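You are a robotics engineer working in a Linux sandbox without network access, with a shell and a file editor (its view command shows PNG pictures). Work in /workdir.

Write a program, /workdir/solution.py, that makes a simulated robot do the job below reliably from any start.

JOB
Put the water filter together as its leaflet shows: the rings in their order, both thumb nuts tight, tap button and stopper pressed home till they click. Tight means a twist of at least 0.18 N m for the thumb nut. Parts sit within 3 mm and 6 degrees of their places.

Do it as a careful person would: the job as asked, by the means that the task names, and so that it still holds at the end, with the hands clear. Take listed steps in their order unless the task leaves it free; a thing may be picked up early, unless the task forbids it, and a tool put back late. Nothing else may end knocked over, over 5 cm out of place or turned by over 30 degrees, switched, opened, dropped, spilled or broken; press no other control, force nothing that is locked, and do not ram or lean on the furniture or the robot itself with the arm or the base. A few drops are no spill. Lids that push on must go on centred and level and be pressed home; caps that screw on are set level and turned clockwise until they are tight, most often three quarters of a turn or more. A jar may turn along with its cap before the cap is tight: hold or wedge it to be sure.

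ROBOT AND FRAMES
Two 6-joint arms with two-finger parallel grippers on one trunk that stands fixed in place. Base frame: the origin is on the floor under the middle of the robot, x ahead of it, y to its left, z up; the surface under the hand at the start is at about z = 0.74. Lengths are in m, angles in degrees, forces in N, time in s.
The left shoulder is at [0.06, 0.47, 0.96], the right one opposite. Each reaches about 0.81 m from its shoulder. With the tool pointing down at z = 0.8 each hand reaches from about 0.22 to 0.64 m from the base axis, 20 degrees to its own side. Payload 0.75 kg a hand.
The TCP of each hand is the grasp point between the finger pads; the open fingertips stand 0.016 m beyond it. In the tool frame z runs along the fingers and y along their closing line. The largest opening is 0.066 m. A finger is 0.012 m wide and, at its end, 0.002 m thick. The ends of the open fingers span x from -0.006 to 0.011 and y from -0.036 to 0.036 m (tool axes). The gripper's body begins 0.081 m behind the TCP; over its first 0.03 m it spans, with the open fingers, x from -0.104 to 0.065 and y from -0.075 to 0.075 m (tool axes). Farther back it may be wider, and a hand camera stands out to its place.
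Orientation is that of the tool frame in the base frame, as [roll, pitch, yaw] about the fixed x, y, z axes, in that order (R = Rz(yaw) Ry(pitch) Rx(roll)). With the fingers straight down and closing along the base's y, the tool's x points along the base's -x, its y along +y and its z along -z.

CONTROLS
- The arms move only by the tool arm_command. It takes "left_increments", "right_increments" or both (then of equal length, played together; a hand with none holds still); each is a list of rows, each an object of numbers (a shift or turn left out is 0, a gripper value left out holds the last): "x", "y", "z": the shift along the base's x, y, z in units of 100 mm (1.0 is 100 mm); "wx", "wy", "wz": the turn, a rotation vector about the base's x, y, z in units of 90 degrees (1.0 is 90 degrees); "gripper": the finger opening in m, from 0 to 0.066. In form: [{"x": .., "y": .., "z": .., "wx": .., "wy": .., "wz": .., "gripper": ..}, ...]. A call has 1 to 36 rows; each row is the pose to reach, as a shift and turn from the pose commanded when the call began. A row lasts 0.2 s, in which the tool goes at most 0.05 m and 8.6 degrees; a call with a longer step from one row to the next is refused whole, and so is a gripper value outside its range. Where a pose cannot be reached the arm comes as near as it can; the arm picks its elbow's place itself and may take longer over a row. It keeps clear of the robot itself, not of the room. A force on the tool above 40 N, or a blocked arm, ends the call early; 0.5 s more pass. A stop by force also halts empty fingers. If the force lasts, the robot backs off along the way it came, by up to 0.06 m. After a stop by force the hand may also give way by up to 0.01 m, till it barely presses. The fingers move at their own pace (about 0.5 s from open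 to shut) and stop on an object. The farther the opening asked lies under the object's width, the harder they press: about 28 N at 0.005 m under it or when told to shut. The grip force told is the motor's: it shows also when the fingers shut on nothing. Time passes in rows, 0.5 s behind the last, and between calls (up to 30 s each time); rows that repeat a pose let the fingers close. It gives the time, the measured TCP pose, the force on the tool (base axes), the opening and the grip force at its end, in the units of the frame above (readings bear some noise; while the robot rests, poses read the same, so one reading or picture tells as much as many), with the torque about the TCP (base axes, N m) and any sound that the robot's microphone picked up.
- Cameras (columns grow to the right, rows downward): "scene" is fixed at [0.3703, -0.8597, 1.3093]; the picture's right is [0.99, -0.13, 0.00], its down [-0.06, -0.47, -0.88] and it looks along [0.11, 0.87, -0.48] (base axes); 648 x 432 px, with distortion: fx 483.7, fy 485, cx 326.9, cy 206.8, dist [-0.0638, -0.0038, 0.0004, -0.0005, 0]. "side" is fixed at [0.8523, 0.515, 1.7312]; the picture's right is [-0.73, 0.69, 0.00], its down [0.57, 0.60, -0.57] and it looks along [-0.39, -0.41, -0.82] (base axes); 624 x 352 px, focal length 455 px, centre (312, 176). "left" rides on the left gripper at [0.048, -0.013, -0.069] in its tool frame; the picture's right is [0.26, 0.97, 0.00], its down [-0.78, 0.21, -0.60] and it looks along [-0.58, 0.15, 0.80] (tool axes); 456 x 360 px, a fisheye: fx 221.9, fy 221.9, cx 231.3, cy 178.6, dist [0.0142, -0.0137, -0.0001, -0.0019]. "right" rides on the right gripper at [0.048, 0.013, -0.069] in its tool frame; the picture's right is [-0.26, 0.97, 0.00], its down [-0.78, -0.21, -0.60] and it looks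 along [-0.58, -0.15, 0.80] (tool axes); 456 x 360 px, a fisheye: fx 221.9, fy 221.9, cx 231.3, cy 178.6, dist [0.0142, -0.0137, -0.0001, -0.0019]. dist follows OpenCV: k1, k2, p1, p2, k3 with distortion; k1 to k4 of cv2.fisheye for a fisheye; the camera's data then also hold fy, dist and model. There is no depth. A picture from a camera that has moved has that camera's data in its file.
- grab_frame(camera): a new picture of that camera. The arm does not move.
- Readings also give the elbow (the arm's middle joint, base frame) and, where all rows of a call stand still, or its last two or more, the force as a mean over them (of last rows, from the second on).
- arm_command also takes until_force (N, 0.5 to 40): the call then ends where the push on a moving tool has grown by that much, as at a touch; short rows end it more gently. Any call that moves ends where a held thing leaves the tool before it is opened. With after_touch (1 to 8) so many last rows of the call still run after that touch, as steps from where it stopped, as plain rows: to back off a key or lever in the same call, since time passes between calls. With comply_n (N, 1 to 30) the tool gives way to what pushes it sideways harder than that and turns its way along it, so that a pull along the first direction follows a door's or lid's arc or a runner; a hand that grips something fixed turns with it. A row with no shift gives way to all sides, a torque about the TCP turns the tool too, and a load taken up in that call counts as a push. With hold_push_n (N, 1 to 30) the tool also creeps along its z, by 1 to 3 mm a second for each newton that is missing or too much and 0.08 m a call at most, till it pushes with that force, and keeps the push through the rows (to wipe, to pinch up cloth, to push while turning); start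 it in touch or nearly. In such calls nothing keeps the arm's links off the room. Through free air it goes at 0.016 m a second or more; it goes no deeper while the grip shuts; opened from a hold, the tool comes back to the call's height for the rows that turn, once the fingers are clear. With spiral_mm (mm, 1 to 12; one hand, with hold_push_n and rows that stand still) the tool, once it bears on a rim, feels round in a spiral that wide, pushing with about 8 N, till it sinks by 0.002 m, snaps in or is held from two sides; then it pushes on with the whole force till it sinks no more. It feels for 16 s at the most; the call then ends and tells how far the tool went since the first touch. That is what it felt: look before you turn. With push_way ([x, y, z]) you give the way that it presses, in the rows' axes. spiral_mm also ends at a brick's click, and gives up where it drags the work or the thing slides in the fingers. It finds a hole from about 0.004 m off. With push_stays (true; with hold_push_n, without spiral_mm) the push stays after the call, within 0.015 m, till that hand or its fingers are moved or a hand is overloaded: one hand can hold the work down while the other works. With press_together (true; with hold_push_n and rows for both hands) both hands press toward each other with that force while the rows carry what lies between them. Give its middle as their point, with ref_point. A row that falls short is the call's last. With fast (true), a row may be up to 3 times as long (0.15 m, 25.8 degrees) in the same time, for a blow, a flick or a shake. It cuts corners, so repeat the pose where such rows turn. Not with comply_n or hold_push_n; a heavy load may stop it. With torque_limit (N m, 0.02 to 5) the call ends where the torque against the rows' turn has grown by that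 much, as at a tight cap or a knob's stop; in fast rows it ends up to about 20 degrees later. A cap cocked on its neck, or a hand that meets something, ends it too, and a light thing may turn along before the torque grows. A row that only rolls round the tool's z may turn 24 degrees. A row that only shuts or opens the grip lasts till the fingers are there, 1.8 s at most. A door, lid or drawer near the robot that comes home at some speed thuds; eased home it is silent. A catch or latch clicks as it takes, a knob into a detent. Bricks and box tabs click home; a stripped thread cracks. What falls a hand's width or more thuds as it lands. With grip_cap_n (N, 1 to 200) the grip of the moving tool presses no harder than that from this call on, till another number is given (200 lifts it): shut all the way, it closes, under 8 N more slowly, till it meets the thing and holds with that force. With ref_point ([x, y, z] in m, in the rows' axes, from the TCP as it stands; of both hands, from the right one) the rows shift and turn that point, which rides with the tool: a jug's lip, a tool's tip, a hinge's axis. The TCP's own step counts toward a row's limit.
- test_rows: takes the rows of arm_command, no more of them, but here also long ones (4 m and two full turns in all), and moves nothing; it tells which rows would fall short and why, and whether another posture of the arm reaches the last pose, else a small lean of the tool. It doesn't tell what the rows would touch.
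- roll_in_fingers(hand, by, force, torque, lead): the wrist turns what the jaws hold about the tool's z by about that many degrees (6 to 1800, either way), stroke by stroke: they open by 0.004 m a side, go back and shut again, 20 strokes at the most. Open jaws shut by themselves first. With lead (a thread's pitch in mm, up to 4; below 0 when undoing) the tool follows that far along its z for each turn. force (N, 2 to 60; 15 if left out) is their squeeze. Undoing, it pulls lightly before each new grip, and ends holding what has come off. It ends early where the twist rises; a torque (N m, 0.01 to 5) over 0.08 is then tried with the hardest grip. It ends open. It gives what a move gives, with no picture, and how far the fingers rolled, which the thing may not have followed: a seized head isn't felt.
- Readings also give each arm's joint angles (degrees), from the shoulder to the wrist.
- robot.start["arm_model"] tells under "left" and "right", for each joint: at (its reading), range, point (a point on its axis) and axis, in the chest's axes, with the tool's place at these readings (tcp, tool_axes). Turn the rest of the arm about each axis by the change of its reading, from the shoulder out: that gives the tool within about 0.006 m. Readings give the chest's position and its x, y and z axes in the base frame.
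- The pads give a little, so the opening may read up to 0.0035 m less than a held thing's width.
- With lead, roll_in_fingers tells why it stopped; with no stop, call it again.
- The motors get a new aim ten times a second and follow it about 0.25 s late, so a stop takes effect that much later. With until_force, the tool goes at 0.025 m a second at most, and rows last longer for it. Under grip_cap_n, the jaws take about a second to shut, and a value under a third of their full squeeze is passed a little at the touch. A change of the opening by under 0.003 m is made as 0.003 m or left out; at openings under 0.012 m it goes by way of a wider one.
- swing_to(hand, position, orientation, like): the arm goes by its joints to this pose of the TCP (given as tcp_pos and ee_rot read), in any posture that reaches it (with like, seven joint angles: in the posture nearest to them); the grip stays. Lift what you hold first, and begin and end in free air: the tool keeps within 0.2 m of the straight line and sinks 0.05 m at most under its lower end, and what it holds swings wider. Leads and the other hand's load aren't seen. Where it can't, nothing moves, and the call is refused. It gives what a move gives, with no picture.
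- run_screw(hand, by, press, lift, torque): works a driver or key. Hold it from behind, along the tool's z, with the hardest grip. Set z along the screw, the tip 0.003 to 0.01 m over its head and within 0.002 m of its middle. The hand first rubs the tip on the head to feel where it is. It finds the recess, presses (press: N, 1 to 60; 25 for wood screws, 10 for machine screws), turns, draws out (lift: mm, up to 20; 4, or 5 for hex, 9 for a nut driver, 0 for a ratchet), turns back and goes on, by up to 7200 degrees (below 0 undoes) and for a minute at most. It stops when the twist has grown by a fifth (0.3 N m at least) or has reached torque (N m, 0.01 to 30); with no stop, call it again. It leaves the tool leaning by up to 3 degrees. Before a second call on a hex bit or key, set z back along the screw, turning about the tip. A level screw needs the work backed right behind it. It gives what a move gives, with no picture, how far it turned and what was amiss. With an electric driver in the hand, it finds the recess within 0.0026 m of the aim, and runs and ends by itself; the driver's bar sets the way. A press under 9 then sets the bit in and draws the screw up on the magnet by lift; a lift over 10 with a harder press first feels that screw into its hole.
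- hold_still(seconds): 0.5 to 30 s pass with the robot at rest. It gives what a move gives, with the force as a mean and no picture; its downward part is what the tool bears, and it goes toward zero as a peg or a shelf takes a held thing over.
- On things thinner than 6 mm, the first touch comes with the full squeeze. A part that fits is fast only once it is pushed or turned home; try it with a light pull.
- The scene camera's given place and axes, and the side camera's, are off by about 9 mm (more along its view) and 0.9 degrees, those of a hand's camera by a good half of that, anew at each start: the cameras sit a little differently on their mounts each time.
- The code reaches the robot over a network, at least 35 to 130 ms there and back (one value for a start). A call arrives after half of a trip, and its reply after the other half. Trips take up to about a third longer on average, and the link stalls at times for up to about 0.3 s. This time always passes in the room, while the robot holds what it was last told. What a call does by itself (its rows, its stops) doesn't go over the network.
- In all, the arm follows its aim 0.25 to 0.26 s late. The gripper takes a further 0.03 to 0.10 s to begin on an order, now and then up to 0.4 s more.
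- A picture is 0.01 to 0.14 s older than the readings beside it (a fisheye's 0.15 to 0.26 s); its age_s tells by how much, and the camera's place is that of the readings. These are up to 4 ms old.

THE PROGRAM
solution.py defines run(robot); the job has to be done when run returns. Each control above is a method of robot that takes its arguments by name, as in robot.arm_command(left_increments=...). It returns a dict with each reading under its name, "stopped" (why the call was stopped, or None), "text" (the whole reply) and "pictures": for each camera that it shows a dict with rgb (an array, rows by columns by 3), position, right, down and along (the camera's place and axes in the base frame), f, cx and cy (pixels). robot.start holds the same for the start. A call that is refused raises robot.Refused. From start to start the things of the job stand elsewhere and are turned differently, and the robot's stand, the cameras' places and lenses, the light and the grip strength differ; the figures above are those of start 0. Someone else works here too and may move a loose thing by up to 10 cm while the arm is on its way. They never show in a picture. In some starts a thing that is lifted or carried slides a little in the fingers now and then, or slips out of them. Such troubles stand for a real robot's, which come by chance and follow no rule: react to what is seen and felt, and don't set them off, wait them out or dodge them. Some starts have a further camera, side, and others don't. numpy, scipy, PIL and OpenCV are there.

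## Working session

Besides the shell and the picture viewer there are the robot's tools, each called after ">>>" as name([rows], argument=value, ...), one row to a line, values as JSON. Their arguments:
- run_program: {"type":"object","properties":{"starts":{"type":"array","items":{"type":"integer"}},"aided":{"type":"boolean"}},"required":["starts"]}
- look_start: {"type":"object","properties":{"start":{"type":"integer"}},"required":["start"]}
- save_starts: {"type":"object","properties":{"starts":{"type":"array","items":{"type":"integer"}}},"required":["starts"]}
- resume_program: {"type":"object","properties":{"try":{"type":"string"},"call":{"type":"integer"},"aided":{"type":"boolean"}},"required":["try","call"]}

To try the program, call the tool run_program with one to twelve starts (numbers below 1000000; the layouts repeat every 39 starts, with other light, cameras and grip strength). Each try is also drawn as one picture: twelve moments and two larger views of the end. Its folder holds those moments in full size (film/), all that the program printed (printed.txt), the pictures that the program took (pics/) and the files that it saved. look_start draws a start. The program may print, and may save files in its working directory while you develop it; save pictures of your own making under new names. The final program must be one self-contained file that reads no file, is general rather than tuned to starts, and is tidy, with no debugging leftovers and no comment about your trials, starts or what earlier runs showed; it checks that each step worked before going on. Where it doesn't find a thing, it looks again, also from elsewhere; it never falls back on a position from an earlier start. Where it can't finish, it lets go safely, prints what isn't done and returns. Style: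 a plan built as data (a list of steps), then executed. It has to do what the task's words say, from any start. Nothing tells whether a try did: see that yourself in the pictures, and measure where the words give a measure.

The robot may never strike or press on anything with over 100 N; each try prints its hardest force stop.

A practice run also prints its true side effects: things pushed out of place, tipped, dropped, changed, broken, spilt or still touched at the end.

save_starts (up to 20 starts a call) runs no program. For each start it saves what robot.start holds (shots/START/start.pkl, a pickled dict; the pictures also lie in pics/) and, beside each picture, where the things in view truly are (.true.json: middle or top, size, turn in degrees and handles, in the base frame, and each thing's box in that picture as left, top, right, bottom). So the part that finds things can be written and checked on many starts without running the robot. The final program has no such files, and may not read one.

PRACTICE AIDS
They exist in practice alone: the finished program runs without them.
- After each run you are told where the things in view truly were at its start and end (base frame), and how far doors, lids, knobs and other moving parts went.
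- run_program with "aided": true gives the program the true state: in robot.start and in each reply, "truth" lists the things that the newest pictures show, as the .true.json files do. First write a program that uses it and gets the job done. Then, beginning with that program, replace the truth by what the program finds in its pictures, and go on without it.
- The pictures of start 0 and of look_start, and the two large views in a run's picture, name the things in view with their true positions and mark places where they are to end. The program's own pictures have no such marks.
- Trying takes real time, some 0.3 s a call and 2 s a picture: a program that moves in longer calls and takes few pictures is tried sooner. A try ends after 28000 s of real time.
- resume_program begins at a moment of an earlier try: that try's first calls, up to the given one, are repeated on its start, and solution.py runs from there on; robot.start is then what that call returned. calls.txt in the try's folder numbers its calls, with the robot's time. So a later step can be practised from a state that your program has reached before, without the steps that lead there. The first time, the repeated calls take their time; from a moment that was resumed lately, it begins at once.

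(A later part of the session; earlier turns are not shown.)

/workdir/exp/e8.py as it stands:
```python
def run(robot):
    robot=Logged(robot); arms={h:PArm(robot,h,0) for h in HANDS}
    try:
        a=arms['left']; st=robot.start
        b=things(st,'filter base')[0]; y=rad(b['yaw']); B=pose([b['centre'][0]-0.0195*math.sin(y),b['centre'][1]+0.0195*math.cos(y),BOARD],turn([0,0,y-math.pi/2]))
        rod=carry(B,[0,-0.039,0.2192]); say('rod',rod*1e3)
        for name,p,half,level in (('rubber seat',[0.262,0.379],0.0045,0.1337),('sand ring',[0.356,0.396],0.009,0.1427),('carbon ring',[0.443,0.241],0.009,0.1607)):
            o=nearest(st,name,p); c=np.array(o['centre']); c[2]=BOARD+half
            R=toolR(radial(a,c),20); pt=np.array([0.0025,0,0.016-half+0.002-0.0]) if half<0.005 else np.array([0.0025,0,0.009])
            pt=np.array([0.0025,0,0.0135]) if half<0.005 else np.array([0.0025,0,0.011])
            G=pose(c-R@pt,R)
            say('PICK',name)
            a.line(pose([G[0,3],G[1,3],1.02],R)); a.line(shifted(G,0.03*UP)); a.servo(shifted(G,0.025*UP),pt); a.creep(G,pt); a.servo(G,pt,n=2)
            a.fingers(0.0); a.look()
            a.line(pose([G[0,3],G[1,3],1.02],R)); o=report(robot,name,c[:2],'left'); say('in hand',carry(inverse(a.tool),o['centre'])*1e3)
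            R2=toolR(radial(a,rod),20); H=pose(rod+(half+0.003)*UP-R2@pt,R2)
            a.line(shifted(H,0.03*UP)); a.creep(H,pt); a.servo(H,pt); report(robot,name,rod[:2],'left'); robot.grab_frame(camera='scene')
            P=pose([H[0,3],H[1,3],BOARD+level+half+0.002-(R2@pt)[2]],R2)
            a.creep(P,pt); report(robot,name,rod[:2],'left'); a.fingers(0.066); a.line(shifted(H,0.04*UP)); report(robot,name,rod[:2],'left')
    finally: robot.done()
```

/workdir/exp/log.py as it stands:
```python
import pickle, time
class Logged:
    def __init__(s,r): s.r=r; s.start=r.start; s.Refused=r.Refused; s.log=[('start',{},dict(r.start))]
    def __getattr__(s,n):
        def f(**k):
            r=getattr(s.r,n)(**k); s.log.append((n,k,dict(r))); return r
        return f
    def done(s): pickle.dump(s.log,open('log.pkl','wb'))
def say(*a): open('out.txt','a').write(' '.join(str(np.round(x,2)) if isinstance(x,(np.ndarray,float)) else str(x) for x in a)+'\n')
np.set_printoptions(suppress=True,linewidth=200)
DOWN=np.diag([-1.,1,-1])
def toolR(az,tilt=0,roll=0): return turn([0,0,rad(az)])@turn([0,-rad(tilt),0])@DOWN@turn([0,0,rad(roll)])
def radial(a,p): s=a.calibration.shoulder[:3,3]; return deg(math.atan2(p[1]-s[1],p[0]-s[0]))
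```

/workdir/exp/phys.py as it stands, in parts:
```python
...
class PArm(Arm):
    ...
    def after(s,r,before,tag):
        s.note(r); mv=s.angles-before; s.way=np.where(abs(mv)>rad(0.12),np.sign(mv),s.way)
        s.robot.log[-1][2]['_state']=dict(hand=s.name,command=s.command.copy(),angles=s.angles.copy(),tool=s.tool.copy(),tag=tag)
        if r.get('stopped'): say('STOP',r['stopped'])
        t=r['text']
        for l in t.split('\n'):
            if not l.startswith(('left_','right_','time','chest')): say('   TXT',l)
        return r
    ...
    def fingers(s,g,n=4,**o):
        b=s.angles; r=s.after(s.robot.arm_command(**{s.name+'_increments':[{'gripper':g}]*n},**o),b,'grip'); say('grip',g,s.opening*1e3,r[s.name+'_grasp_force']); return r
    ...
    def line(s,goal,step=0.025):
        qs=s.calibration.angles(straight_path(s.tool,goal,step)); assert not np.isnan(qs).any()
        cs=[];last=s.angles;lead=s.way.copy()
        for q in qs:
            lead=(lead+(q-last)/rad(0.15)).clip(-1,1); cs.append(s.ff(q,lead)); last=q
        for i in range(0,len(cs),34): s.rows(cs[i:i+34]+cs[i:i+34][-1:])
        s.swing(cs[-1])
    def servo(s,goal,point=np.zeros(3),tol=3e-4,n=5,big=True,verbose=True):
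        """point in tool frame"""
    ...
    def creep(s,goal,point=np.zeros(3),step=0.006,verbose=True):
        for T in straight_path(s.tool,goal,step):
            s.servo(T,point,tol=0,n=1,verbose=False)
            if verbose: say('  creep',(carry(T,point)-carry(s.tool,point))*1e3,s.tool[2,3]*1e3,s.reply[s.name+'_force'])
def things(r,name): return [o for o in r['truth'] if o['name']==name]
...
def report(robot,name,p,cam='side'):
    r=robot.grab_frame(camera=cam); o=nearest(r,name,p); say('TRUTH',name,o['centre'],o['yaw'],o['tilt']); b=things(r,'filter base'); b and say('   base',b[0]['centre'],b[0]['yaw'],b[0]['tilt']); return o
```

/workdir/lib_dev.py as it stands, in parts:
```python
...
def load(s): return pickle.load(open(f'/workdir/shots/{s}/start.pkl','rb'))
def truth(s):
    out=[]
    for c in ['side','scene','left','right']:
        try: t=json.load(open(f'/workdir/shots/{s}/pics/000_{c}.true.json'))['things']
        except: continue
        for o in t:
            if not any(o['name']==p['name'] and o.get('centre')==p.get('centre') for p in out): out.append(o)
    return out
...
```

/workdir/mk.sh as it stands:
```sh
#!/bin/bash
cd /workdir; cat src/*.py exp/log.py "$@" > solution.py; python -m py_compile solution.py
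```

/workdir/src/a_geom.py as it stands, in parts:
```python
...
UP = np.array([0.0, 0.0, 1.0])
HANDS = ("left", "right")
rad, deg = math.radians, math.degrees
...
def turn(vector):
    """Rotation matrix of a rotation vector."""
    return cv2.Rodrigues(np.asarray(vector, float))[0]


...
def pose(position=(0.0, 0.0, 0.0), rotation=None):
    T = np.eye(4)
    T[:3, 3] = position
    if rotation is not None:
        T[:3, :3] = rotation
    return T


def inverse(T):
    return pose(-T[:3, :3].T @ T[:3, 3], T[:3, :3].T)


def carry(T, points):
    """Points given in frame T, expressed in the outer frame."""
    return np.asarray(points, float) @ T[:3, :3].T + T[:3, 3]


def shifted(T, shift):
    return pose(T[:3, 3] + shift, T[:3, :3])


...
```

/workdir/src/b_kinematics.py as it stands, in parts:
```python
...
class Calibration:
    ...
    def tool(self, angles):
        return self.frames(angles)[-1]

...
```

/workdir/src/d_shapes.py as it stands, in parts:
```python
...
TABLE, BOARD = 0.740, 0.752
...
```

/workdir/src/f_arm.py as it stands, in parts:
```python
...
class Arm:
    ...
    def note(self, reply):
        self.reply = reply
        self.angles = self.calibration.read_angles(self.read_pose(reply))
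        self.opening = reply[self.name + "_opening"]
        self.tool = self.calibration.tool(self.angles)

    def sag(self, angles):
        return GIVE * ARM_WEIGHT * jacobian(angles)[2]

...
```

```bash
cd /workdir && cat runs/012_start0/out.txt; cat runs/012_start0/calls.txt | cut -c1-250; python - <<'E'
from dev import *
log=pickle.load(open('runs/012_start0/log.pkl','rb'))
print(log[-1][2]['text']); 
for n,k,r in log[1:]: print(n,r['time'],r['left_tcp_pos'])
E
```

```text
rod [438.51 133.93 971.2 ]
PICK rubber seat
   TXT left joints allow a turn about the tool's z of: [170.0, -170.0]
   TXT left joints allow a turn about the tool's z of: [60.0, -70.0]
  servo 0 [ 1.64 -0.42 -2.83] [-0.3  -0.33  0.18] [2.0, -1.0, 3.9]
  servo 1 [ 0.69  0.39 -0.36] [-1.46  0.63  4.34] [1.6, -0.7, 5.9]
  servo 2 [0.73 0.37 0.54] [-0.45  0.19  1.25] [0.5, 0.0, 4.4]
  servo 3 [ 0.14 -1.    0.53] [ 0.15  0.02 -0.62] [1.1, -0.6, -0.4]
  servo 4 [-2.07 -0.34 -0.24] [ 0.97  0.45 -2.51] [-0.9, 0.9, 1.4]
  servo 5 [ 1.47 -1.24  1.03] [ 0.91 -0.75 -3.25] [1.2, 0.3, 0.4]
  creep [-5.74  1.55 -2.44] 791.57 [0.0, -1.4, 4.6]
1 2.4 s arm_command
2 3.3 s swing_to
3 6.0 s arm_command
4 6.8 s swing_to
5 7.7 s swing_to
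6 8.6 s swing_to
7 9.5 s swing_to
8 10.4 s swing_to
9 11.2 s swing_to
10 12.2 s swing_to
time: 12.2
left_tcp_pos: [0.2628, 0.3792, 0.7915]
left_ee_rot: [174.2, 20.5, 139.2]
left_force: [0.0, -1.4, 4.6]
left_moment: [0.06, 0.15, 0.11]
left_opening: 0.066
left_grasp_force: 0.1
left_joint angles: [23.9, -1.4, 0.0, 162.4, -6.4, -2.2, -9.5]
left_elbow: [0.108, 0.4492, 1.2611]
right_tcp_pos: [0.3338, -0.111, 1.0052]
right_ee_rot: [-179.1, -0.9, -179.6]
right_force: [0.8, 1.1, 1.0]
right_moment: [-0.03, 0.06, 0.0]
right_opening: 0.066
right_grasp_force: 0.0
right_joint angles: [52.6, 19.6, 0.0, 73.8, 0.2, 87.9, 52.2]
right_elbow: [0.1551, -0.3459, 1.2229]
chest position: [-0.0, -0.0001, 0.9601]
chest axes: [[1.0, 0.0, 0.0], [0.0, 1.0, 0.0], [0.0, 0.0, 1.0]]
arm_command 2.4 [0.2574, 0.3808, 1.0218]
swing_to 3.3 [0.2577, 0.3808, 1.0217]
arm_command 6.0 [0.2598, 0.3793, 0.7989]
swing_to 6.8 [0.2587, 0.3795, 0.7985]
swing_to 7.7 [0.2595, 0.3786, 0.796]
swing_to 8.6 [0.2595, 0.3787, 0.7951]
swing_to 9.5 [0.2602, 0.3804, 0.7951]
swing_to 10.4 [0.2606, 0.3803, 0.7952]
swing_to 11.2 [0.259, 0.3807, 0.7946]
swing_to 12.2 [0.2628, 0.3792, 0.7915]
```

```bash
cd /workdir && sed -i 's/R=toolR(radial(a,c),20)/tl=0 if name!="carbon ring" else 15; R=toolR(radial(a,c),tl)/; s/R2=toolR(radial(a,rod),20)/R2=toolR(radial(a,rod),tl)/' exp/e8.py && sed -i "s/('left_','right_','time','chest')/('left','right','time','chest')/" exp/phys.py && ./mk.sh exp/phys.py exp/e8.py
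```

```text
(no output)
```

>>> run_program(starts=[0], aided=true)

```text
start 0: the program ran to its end; ended at 133 s after 136 calls; force stops 0; side effects: none; picture: runs/013_start0/film.png
truly, at the start (base frame, m): filter base middle [0.417, 0.096, 0.861], turned -93.0 degrees; rubber seat middle [0.262, 0.379, 0.756], turned 15.0 degrees; mineral ring middle [0.235, 0.287, 0.759], turned 17.0 degrees; upper tank middle [0.547, 0.428, 0.804], turned -121.0 degrees; carbon ring middle [0.443, 0.241, 0.761], turned -71.0 degrees; ceramic candle middle [0.234, 0.073, 0.783], turned 157.0 degrees; rubber seat middle [0.271, -0.223, 0.756], turned -120.0 degrees; mineral ring middle [0.453, -0.323, 0.761], turned -106.0 degrees; carbon ring middle [0.224, -0.136, 0.761], turned 73.0 degrees; sand ring middle [0.356, 0.396, 0.761], turned 104.0 degrees; sand ring middle [0.366, -0.04, 0.761], turned -144.0 degrees; ceramic candle middle [0.301, -0.109, 0.783], turned -176.0 degrees; tank lid middle [0.443, -0.186, 0.769], turned -93.0 degrees; thumb nut middle [0.403, 0.515, 0.76], turned -81.0 degrees; thumb nut middle [0.284, -0.334, 0.76], turned -125.0 degrees; filler stopper middle [0.435, -0.058, 0.764], turned -111.0 degrees
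truly, at the end (base frame, m): filter base middle [0.417, 0.096, 0.861], turned -93.0 degrees; rubber seat middle [0.439, 0.134, 0.889], turned -1.0 degrees; mineral ring middle [0.235, 0.287, 0.759], turned 17.0 degrees; upper tank middle [0.547, 0.428, 0.804], turned -121.0 degrees; carbon ring middle [0.438, 0.133, 0.921], turned -82.0 degrees; ceramic candle middle [0.234, 0.073, 0.783], turned 157.0 degrees; rubber seat middle [0.271, -0.223, 0.756], turned -120.0 degrees; mineral ring middle [0.453, -0.323, 0.761], turned -106.0 degrees; carbon ring middle [0.224, -0.136, 0.761], turned 73.0 degrees; sand ring middle [0.438, 0.133, 0.903], turned 77.0 degrees; sand ring middle [0.366, -0.04, 0.761], turned -144.0 degrees; ceramic candle middle [0.301, -0.109, 0.783], turned -176.0 degrees; tank lid middle [0.443, -0.186, 0.769], turned -93.0 degrees; thumb nut middle [0.403, 0.515, 0.76], turned -81.0 degrees; thumb nut middle [0.284, -0.334, 0.76], turned -125.0 degrees; filler stopper middle [0.435, -0.058, 0.764], turned -111.0 degrees
```

```bash
cd /workdir && cat $(ls -d runs/* | tail -1)/out.txt
```

```text
rod [438.51 133.93 971.2 ]
PICK rubber seat
  servo 0 [ 2.19 -1.07 -3.02] [-0.06 -0.47  0.09] [3.2, 1.0, 4.0]
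  servo 1 [ 1.27 -0.56  0.77] [-0.1  -0.33 -0.1 ] [1.3, 1.7, 4.9]
  servo 2 [ 0.07 -0.14  1.  ] [-0.1   0.12 -0.3 ] [3.8, 0.2, 1.9]
  creep [ 0.11  0.06 -0.92] 790.12 [1.5, 0.4, 3.7]
  creep [-0.81  0.25  0.17] 784.24 [1.5, 0.3, 4.7]
  creep [-0.07  0.01 -0.65] 780.26 [1.6, -0.4, 4.1]
  creep [-0.22  0.09  0.52] 774.28 [1.4, -0.7, 4.4]
  creep [ 0.13 -0.13  0.1 ] 769.9 [2.1, -0.6, 4.0]
  servo 0 [ 0.13 -0.13  0.1 ] [-0.27  0.08  0.73] [2.1, -0.6, 4.0]
grip 0.0 52.6 27.7
TRUTH rubber seat [0.261, 0.381, 1.008] 16.0 1
   base [0.417, 0.096, 0.861] -93.0 0
in hand [ 2.37 -0.39 13.21]
  creep [0.45 0.19 3.69] 1009.66 [3.4, -3.4, 3.0]
  creep [-0.72 -0.    3.88] 1004.17 [14.4, -12.1, 4.1]
  creep [0.65 0.   0.45] 1002.34 [15.1, -13.5, 2.9]
  creep [-0.03 -0.03 -2.04] 999.54 [13.9, -11.9, 3.2]
  creep [ 0.17 -0.11  0.75] 991.44 [14.8, -13.5, 3.3]
  servo 0 [ 0.17 -0.11  0.75] [-0.24  0.2   0.4 ] [14.8, -13.5, 3.3]
TRUTH rubber seat [0.438, 0.133, 0.978] -2.0 1
   base [0.417, 0.096, 0.861] -93.0 0
  creep [-0.3   0.18 -0.71] 986.44 [13.4, -11.1, 2.2]
  creep [ 0.01 -0.38 -2.64] 982.65 [11.3, -9.7, 3.5]
  creep [-0.11 -0.18 -3.64] 977.94 [9.6, -8.2, 3.7]
  creep [ 0.   -0.43 -1.86] 970.44 [9.9, -7.8, 1.9]
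  creep [ 0.27 -0.21  3.12] 959.75 [-3.1, 3.4, 1.9]
  creep [ 0.36 -0.58  0.77] 956.36 [-4.3, 4.0, 2.4]
  creep [-0.47 -0.26  0.57] 950.85 [2.1, -0.4, 4.8]
  creep [-0.57 -0.27 -1.44] 947.15 [2.0, -1.0, 5.1]
  creep [-0.37 -0.16 -0.24] 940.24 [1.5, 0.1, 4.6]
  creep [-0.15 -0.3   0.34] 933.94 [1.6, -0.3, 4.5]
  creep [ 0.14 -0.29 -1.27] 929.84 [0.7, 0.0, 5.6]
  creep [-0.43 -0.14  0.4 ] 922.45 [0.0, 0.2, 4.5]
  creep [-0.53 -0.18  0.45] 916.67 [1.8, 0.2, 5.0]
  creep [ 0.22 -0.2   3.75] 907.67 [4.5, -2.8, 3.5]
  creep [ 0.12 -0.29 -1.16] 906.86 [3.6, -2.4, 3.6]
TRUTH rubber seat [0.439, 0.133, 0.894] -2.0 1
   base [0.417, 0.096, 0.861] -93.0 0
grip 0.07 65.5 0.1
TRUTH rubber seat [0.439, 0.134, 0.889] -1.0 0
   base [0.417, 0.096, 0.861] -93.0 0
PICK sand ring
  servo 0 [ 4.16 -2.76 -1.61] [-0.16 -0.71  0.06] [-1.6, 0.7, 3.2]
  servo 1 [ 1.7  -1.14  0.31] [-0.17 -0.39 -0.24] [-6.2, 3.0, 4.0]
  servo 2 [-0.15  0.34 -0.06] [ 0.13 -0.05 -0.53] [-7.5, 2.5, 3.0]
  servo 3 [-0.88  0.42 -0.35] [ 0.06  0.07 -0.33] [-6.8, 3.3, 2.7]
  servo 4 [-1.08  0.52 -0.05] [ 0.06  0.07 -0.33] [-2.2, 1.3, 2.7]
  servo 5 [0.59 0.18 0.22] [-0.05 -0.32 -0.24] [-4.7, 1.7, 1.4]
  creep [-0.79  0.36 -1.46] 793.27 [-4.1, 0.8, 3.7]
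  creep [ 1.59 -0.41  0.35] 786.5 [1.6, 0.8, 5.3]
  creep [0.99 0.03 0.68] 781.21 [1.1, 0.4, 4.4]
  creep [ 0.12  0.04 -0.24] 777.21 [2.2, -0.5, 4.1]
  creep [0.05 0.09 0.09] 771.92 [0.9, 0.7, 4.2]
  servo 0 [0.05 0.09 0.09] [ 0.04  0.18 -0.  ] [0.9, 0.7, 4.2]
grip 0.0 39.1 27.6
TRUTH sand ring [0.357, 0.396, 1.011] 104.0 0
   base [0.417, 0.096, 0.861] -93.0 0
in hand [ 1.99  0.15 10.27]
  creep [0.18 0.03 1.73] 1013.36 [1.4, -1.2, 2.6]
  creep [-0.11 -0.2   6.6 ] 1003.26 [15.4, -12.9, 3.9]
  creep [ 0.29 -0.55  1.07] 1003.56 [12.7, -9.8, 1.7]
  creep [-0.    1.56 -2.86] 1002.31 [13.5, -12.1, 3.2]
  creep [0.12 0.09 0.68] 993.52 [15.1, -13.0, 2.5]
  servo 0 [0.12 0.09 0.68] [0.19 0.06 0.3 ] [15.1, -13.0, 2.5]
TRUTH sand ring [0.438, 0.133, 0.983] 77.0 1
   base [0.417, 0.096, 0.861] -93.0 0
  creep [ 0.61 -0.33  0.29] 987.32 [15.2, -12.9, 2.5]
  creep [ 0.09 -0.24 -2.91] 984.63 [13.4, -11.4, 2.7]
  creep [-0.32 -0.26 -4.02] 979.83 [12.2, -10.4, 3.0]
  creep [ 0.4  -0.09  0.07] 969.82 [1.0, -1.5, 3.5]
  creep [-0.37 -0.79  1.73] 962.24 [1.6, -1.3, 4.7]
  creep [-0.54 -0.23  0.01] 958.05 [1.4, 0.0, 4.2]
  creep [-0.22 -0.02  0.41] 951.74 [2.1, -0.2, 5.0]
  creep [ 0.6  -0.33  0.4 ] 945.84 [0.8, -0.5, 3.7]
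  creep [ 0.02 -0.05 -1.01] 941.34 [2.0, -0.6, 4.8]
  creep [-0.07 -0.07  0.28] 934.15 [1.1, -0.9, 4.2]
  creep [-0.16 -0.09 -0.33] 928.85 [0.6, 0.5, 4.9]
  creep [-0.14 -0.1  -0.44] 923.05 [1.7, 0.3, 4.7]
  creep [ 0.47 -0.    0.66] 916.05 [1.5, 0.1, 4.4]
TRUTH sand ring [0.438, 0.133, 0.906] 77.0 1
   base [0.417, 0.096, 0.861] -93.0 0
grip 0.07 66.0 0.1
TRUTH sand ring [0.438, 0.133, 0.903] 77.0 0
   base [0.417, 0.096, 0.861] -93.0 0
PICK carbon ring
  servo 0 [ 1.76 -0.87 -1.92] [-0.31 -0.59  0.36] [2.3, 0.1, 4.2]
  servo 1 [-0.51 -0.44 -0.62] [ 0.15  0.31 -0.15] [2.5, 0.6, 4.2]
  servo 2 [-0.72 -0.52  0.68] [ 0.21  0.39 -0.25] [2.5, -0.1, 4.0]
  servo 3 [ 1.11 -1.2   0.97] [-0.01 -0.3  -0.51] [-6.6, 4.8, 1.8]
  servo 4 [ 0.49 -0.5   0.48] [-0.04 -0.16 -0.03] [-7.4, 4.6, 3.3]
  servo 5 [-0.65  0.2  -0.32] [-0.07 -0.03  0.04] [-7.4, 5.7, 1.9]
  creep [-0.11  0.33 -0.87] 793.4 [-4.9, 4.7, 2.4]
  creep [-1.37  1.01 -1.34] 788.8 [-2.3, 1.2, 4.2]
  creep [ 1.71 -0.83  0.87] 781.53 [1.4, -0.8, 4.2]
  creep [0.65 0.31 0.91] 776.42 [1.1, -1.0, 4.0]
  creep [ 0.63 -1.17  0.42] 771.86 [0.5, 0.2, 4.1]
  servo 0 [ 0.63 -1.17  0.42] [-0.37 -0.19 -0.09] [0.5, 0.2, 4.1]
  servo 1 [-0.02 -0.19  0.43] [-0.07  0.09 -0.06] [0.4, 0.8, 4.1]
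grip 0.0 39.1 27.7
TRUTH carbon ring [0.443, 0.24, 1.007] -71.0 0
   base [0.417, 0.096, 0.861] -93.0 0
in hand [ 2.35 -0.91 10.88]
  creep [0.26 0.3  0.77] 1015.04 [3.0, -2.1, 4.0]
  creep [ 0.2   0.06 -0.17] 1010.64 [1.6, -1.9, 3.9]
  creep [-0.12 -0.09 -1.72] 1006.86 [0.9, 0.4, 3.7]
  creep [-0.42 -0.6   1.74] 998.07 [1.8, 0.0, 4.3]
  creep [ 0.29  0.01 -0.69] 995.16 [1.2, -1.0, 4.7]
  servo 0 [ 0.29  0.01 -0.69] [-0.33  0.03  0.06] [1.2, -1.0, 4.7]
TRUTH carbon ring [0.438, 0.133, 0.983] -82.0 0
   base [0.417, 0.096, 0.861] -93.0 0
  creep [ 0.2  -0.11  1.53] 988.16 [3.3, -2.5, 4.5]
  creep [-0.38  0.5  -1.74] 985.96 [0.5, -0.7, 3.7]
  creep [-0.04 -0.29 -0.63] 979.38 [0.6, -2.1, 3.1]
  creep [-0.01 -0.2   0.6 ] 972.67 [1.5, -1.3, 3.8]
  creep [-0.15 -0.21 -0.67] 968.48 [2.2, -1.5, 3.3]
  creep [-0.13 -0.02  0.75] 961.58 [1.7, -0.3, 3.1]
  creep [-0.    0.18 -0.82] 957.68 [1.8, -1.5, 4.5]
  creep [-0.16  0.16  0.4 ] 950.98 [1.3, -0.9, 5.1]
  creep [-0.01 -0.14 -0.37] 946.28 [1.2, -2.3, 4.2]
  creep [ 0.13 -0.15  0.06] 940.39 [1.9, -1.4, 4.7]
  creep [ 0.07 -0.07 -0.22] 935.19 [1.5, -0.6, 4.0]
TRUTH carbon ring [0.438, 0.134, 0.924] -82.0 0
   base [0.417, 0.096, 0.861] -93.0 0
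grip 0.07 66.0 0.0
TRUTH carbon ring [0.438, 0.133, 0.921] -82.0 0
   base [0.417, 0.096, 0.861] -93.0 0
```

```bash
cd /workdir && cat >> exp/phys.py <<'E'
def begin(robot,start):
    robot=Logged(robot); resumed='arm_model' not in robot.start or robot.start.get('time',0)>0.1
    if resumed:
        st=pickle.load(open(f'/workdir/shots/{start}/start.pkl','rb')); robot.start=st
    arms={h:PArm(robot,h,start) for h in HANDS}
    if resumed:
        r=robot.hold_still(seconds=0.5)
        for a in arms.values(): a.note(r); a.command=a.angles+a.sag(a.angles)
    import sys; sys.path.insert(0,'/workdir'); import lib_dev
    st={'truth':lib_dev.truth(start)}
    b=things(st,'filter base')[0]; y=rad(b['yaw']); B=pose([b['centre'][0]-0.0195*math.sin(y),b['centre'][1]+0.0195*math.cos(y),BOARD],turn([0,0,y-math.pi/2]))
    return robot,arms,st,B
def pick(a,c,R,pt,grip=0.0,**o):
    G=pose(c-R@pt,R); a.line(pose([a.tool[0,3],a.tool[1,3],max(1.04,a.tool[2,3])],a.tool[:3,:3]))
    a.line(pose([G[0,3],G[1,3],1.04],R)); a.line(shifted(G,0.04*UP)); a.creep(G,pt,step=0.008,verbose=False); a.servo(G,pt,n=2)
    a.fingers(grip,**o); a.line(pose([G[0,3],G[1,3],1.06],R)); return G
E
cat > exp/e9.py <<'E'
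def run(robot):
    robot,arms,st,B=begin(robot,0)
    try:
        a=arms['left']; rod=carry(B,[0,-0.039,0.2192])
        name='ceramic candle'; c=np.array([0.234,0.073,BOARD+0.031]); R=toolR(radial(a,c),12); pt=np.array([0.0025,0,0.016])+turn([0,rad(12),0]).T@[0,0,0.012]*np.array([-1,1,1])
        pt=np.array([0.0025,0,0.012])+R.T@(-0.016*UP); say('pt',pt*1e3)
        pick(a,c,R,pt); o=report(robot,name,c[:2],'left'); say('in hand',carry(inverse(a.tool),o['centre'])*1e3)
        R2=toolR(radial(a,rod),12); H=pose(rod+(0.031+0.003)*UP-R2@pt,R2)
        a.line(shifted(H,0.03*UP)); a.creep(H,pt); a.servo(H,pt); report(robot,name,rod[:2],'left')
        P=shifted(H,[0,0,BOARD+0.1415+0.031+0.002-rod[2]-0.034])
        a.creep(P,pt,step=0.005); report(robot,name,rod[:2],'left'); a.fingers(0.066); a.line(shifted(P,0.07*UP)); report(robot,name,rod[:2],'left')
        name='thumb nut'; c=np.array([0.403,0.515,BOARD+0.008]); R=toolR(radial(a,c),0); pt=np.array([0,0,0.012])
        pick(a,c,R,pt); o=report(robot,name,c[:2],'left'); say('in hand',carry(inverse(a.tool),o['centre'])*1e3)
        R2=toolR(radial(a,rod),0); H=pose(rod+(0.008+0.003)*UP-R2@pt,R2)
        a.line(shifted(H,0.03*UP)); a.creep(H,pt); a.servo(H,pt); report(robot,name,rod[:2],'left'); robot.grab_frame(camera='scene')
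        say('CALLS',len(robot.log))
        a.creep(shifted(H,-0.02*UP),pt,step=0.002); report(robot,name,rod[:2],'left'); robot.grab_frame(camera='scene')
    finally: robot.done()
E
./mk.sh exp/phys.py exp/e9.py
```

```text
(no output)
```

>>> resume_program(try="runs/013_start0", call=136, aided=true)

```text
start 0: the program crashed; ended at 146 s after 12 calls; force stops 0; side effects: none; picture: runs/014_start0/film.png
truly, at the start (base frame, m): filter base middle [0.417, 0.096, 0.861], turned -93.0 degrees; rubber seat middle [0.262, 0.379, 0.756], turned 15.0 degrees; mineral ring middle [0.235, 0.287, 0.759], turned 17.0 degrees; upper tank middle [0.547, 0.428, 0.804], turned -121.0 degrees; carbon ring middle [0.443, 0.241, 0.761], turned -71.0 degrees; ceramic candle middle [0.234, 0.073, 0.783], turned 157.0 degrees; rubber seat middle [0.271, -0.223, 0.756], turned -120.0 degrees; mineral ring middle [0.453, -0.323, 0.761], turned -106.0 degrees; carbon ring middle [0.224, -0.136, 0.761], turned 73.0 degrees; sand ring middle [0.356, 0.396, 0.761], turned 104.0 degrees; sand ring middle [0.366, -0.04, 0.761], turned -144.0 degrees; ceramic candle middle [0.301, -0.109, 0.783], turned -176.0 degrees; tank lid middle [0.443, -0.186, 0.769], turned -93.0 degrees; thumb nut middle [0.403, 0.515, 0.76], turned -81.0 degrees; thumb nut middle [0.284, -0.334, 0.76], turned -125.0 degrees; filler stopper middle [0.435, -0.058, 0.764], turned -111.0 degrees
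truly, at the end (base frame, m): filter base middle [0.417, 0.096, 0.861], turned -93.0 degrees; rubber seat middle [0.439, 0.134, 0.889], turned -1.0 degrees; mineral ring middle [0.235, 0.287, 0.759], turned 17.0 degrees; upper tank middle [0.547, 0.428, 0.804], turned -121.0 degrees; carbon ring middle [0.438, 0.133, 0.921], turned -82.0 degrees; ceramic candle middle [0.234, 0.073, 0.783], turned 157.0 degrees; rubber seat middle [0.271, -0.223, 0.756], turned -120.0 degrees; mineral ring middle [0.453, -0.323, 0.761], turned -106.0 degrees; carbon ring middle [0.224, -0.136, 0.761], turned 73.0 degrees; sand ring middle [0.438, 0.133, 0.903], turned 77.0 degrees; sand ring middle [0.366, -0.04, 0.761], turned -144.0 degrees; ceramic candle middle [0.301, -0.109, 0.783], turned -176.0 degrees; tank lid middle [0.443, -0.186, 0.769], turned -93.0 degrees; thumb nut middle [0.403, 0.515, 0.76], turned -81.0 degrees; thumb nut middle [0.284, -0.334, 0.76], turned -125.0 degrees; filler stopper middle [0.435, -0.058, 0.764], turned -111.0 degrees
Traceback (most recent call last):
  File "solution.py", line 752, in run
    pick(a,c,R,pt); o=report(robot,name,c[:2],'left'); say('in hand',carry(inverse(a.tool),o['centre'])*1e3)
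    ~~~~^^^^^^^^^^
  File "solution.py", line 744, in pick
    a.line(pose([G[0,3],G[1,3],1.04],R)); a.line(shifted(G,0.04*UP)); a.creep(G,pt,step=0.008,verbose=False); a.servo(G,pt,n=2)
                                                                      ~~~~~~~^^^^^^^^^^^^^^^^^^^^^^^^^^^^^^^
  File "solution.py", line 724, in creep
    s.servo(T,point,tol=0,n=1,verbose=False)
    ~~~~~~~^^^^^^^^^^^^^^^^^^^^^^^^^^^^^^^^^
  File "solution.py", line 721, in servo
    s.swing(s.command+d+extra,'servo')
    ~~~~~~~^^^^^^^^^^^^^^^^^^^^^^^^^^^
  File "solution.py", line 683, in swing
    r=s.robot.swing_to(hand=s.name,position=T[:3,3].tolist(),orientation=Rotation.from_matrix(T[:3,:3]).as_euler('xyz',degrees=True).tolist(),like=list(s.reply[s.name+'_joint angles']))
  File "solution.py", line 659, in f
    r=getattr(s.r,n)(**k); s.log.append((n,k,dict(r))); return r
Refused: it found no way there; nothing moved
```

```bash
cd /workdir && cat $(ls -d runs/* | tail -1)/out.txt
```

```text
pt [ 5.83  0.   27.65]
```

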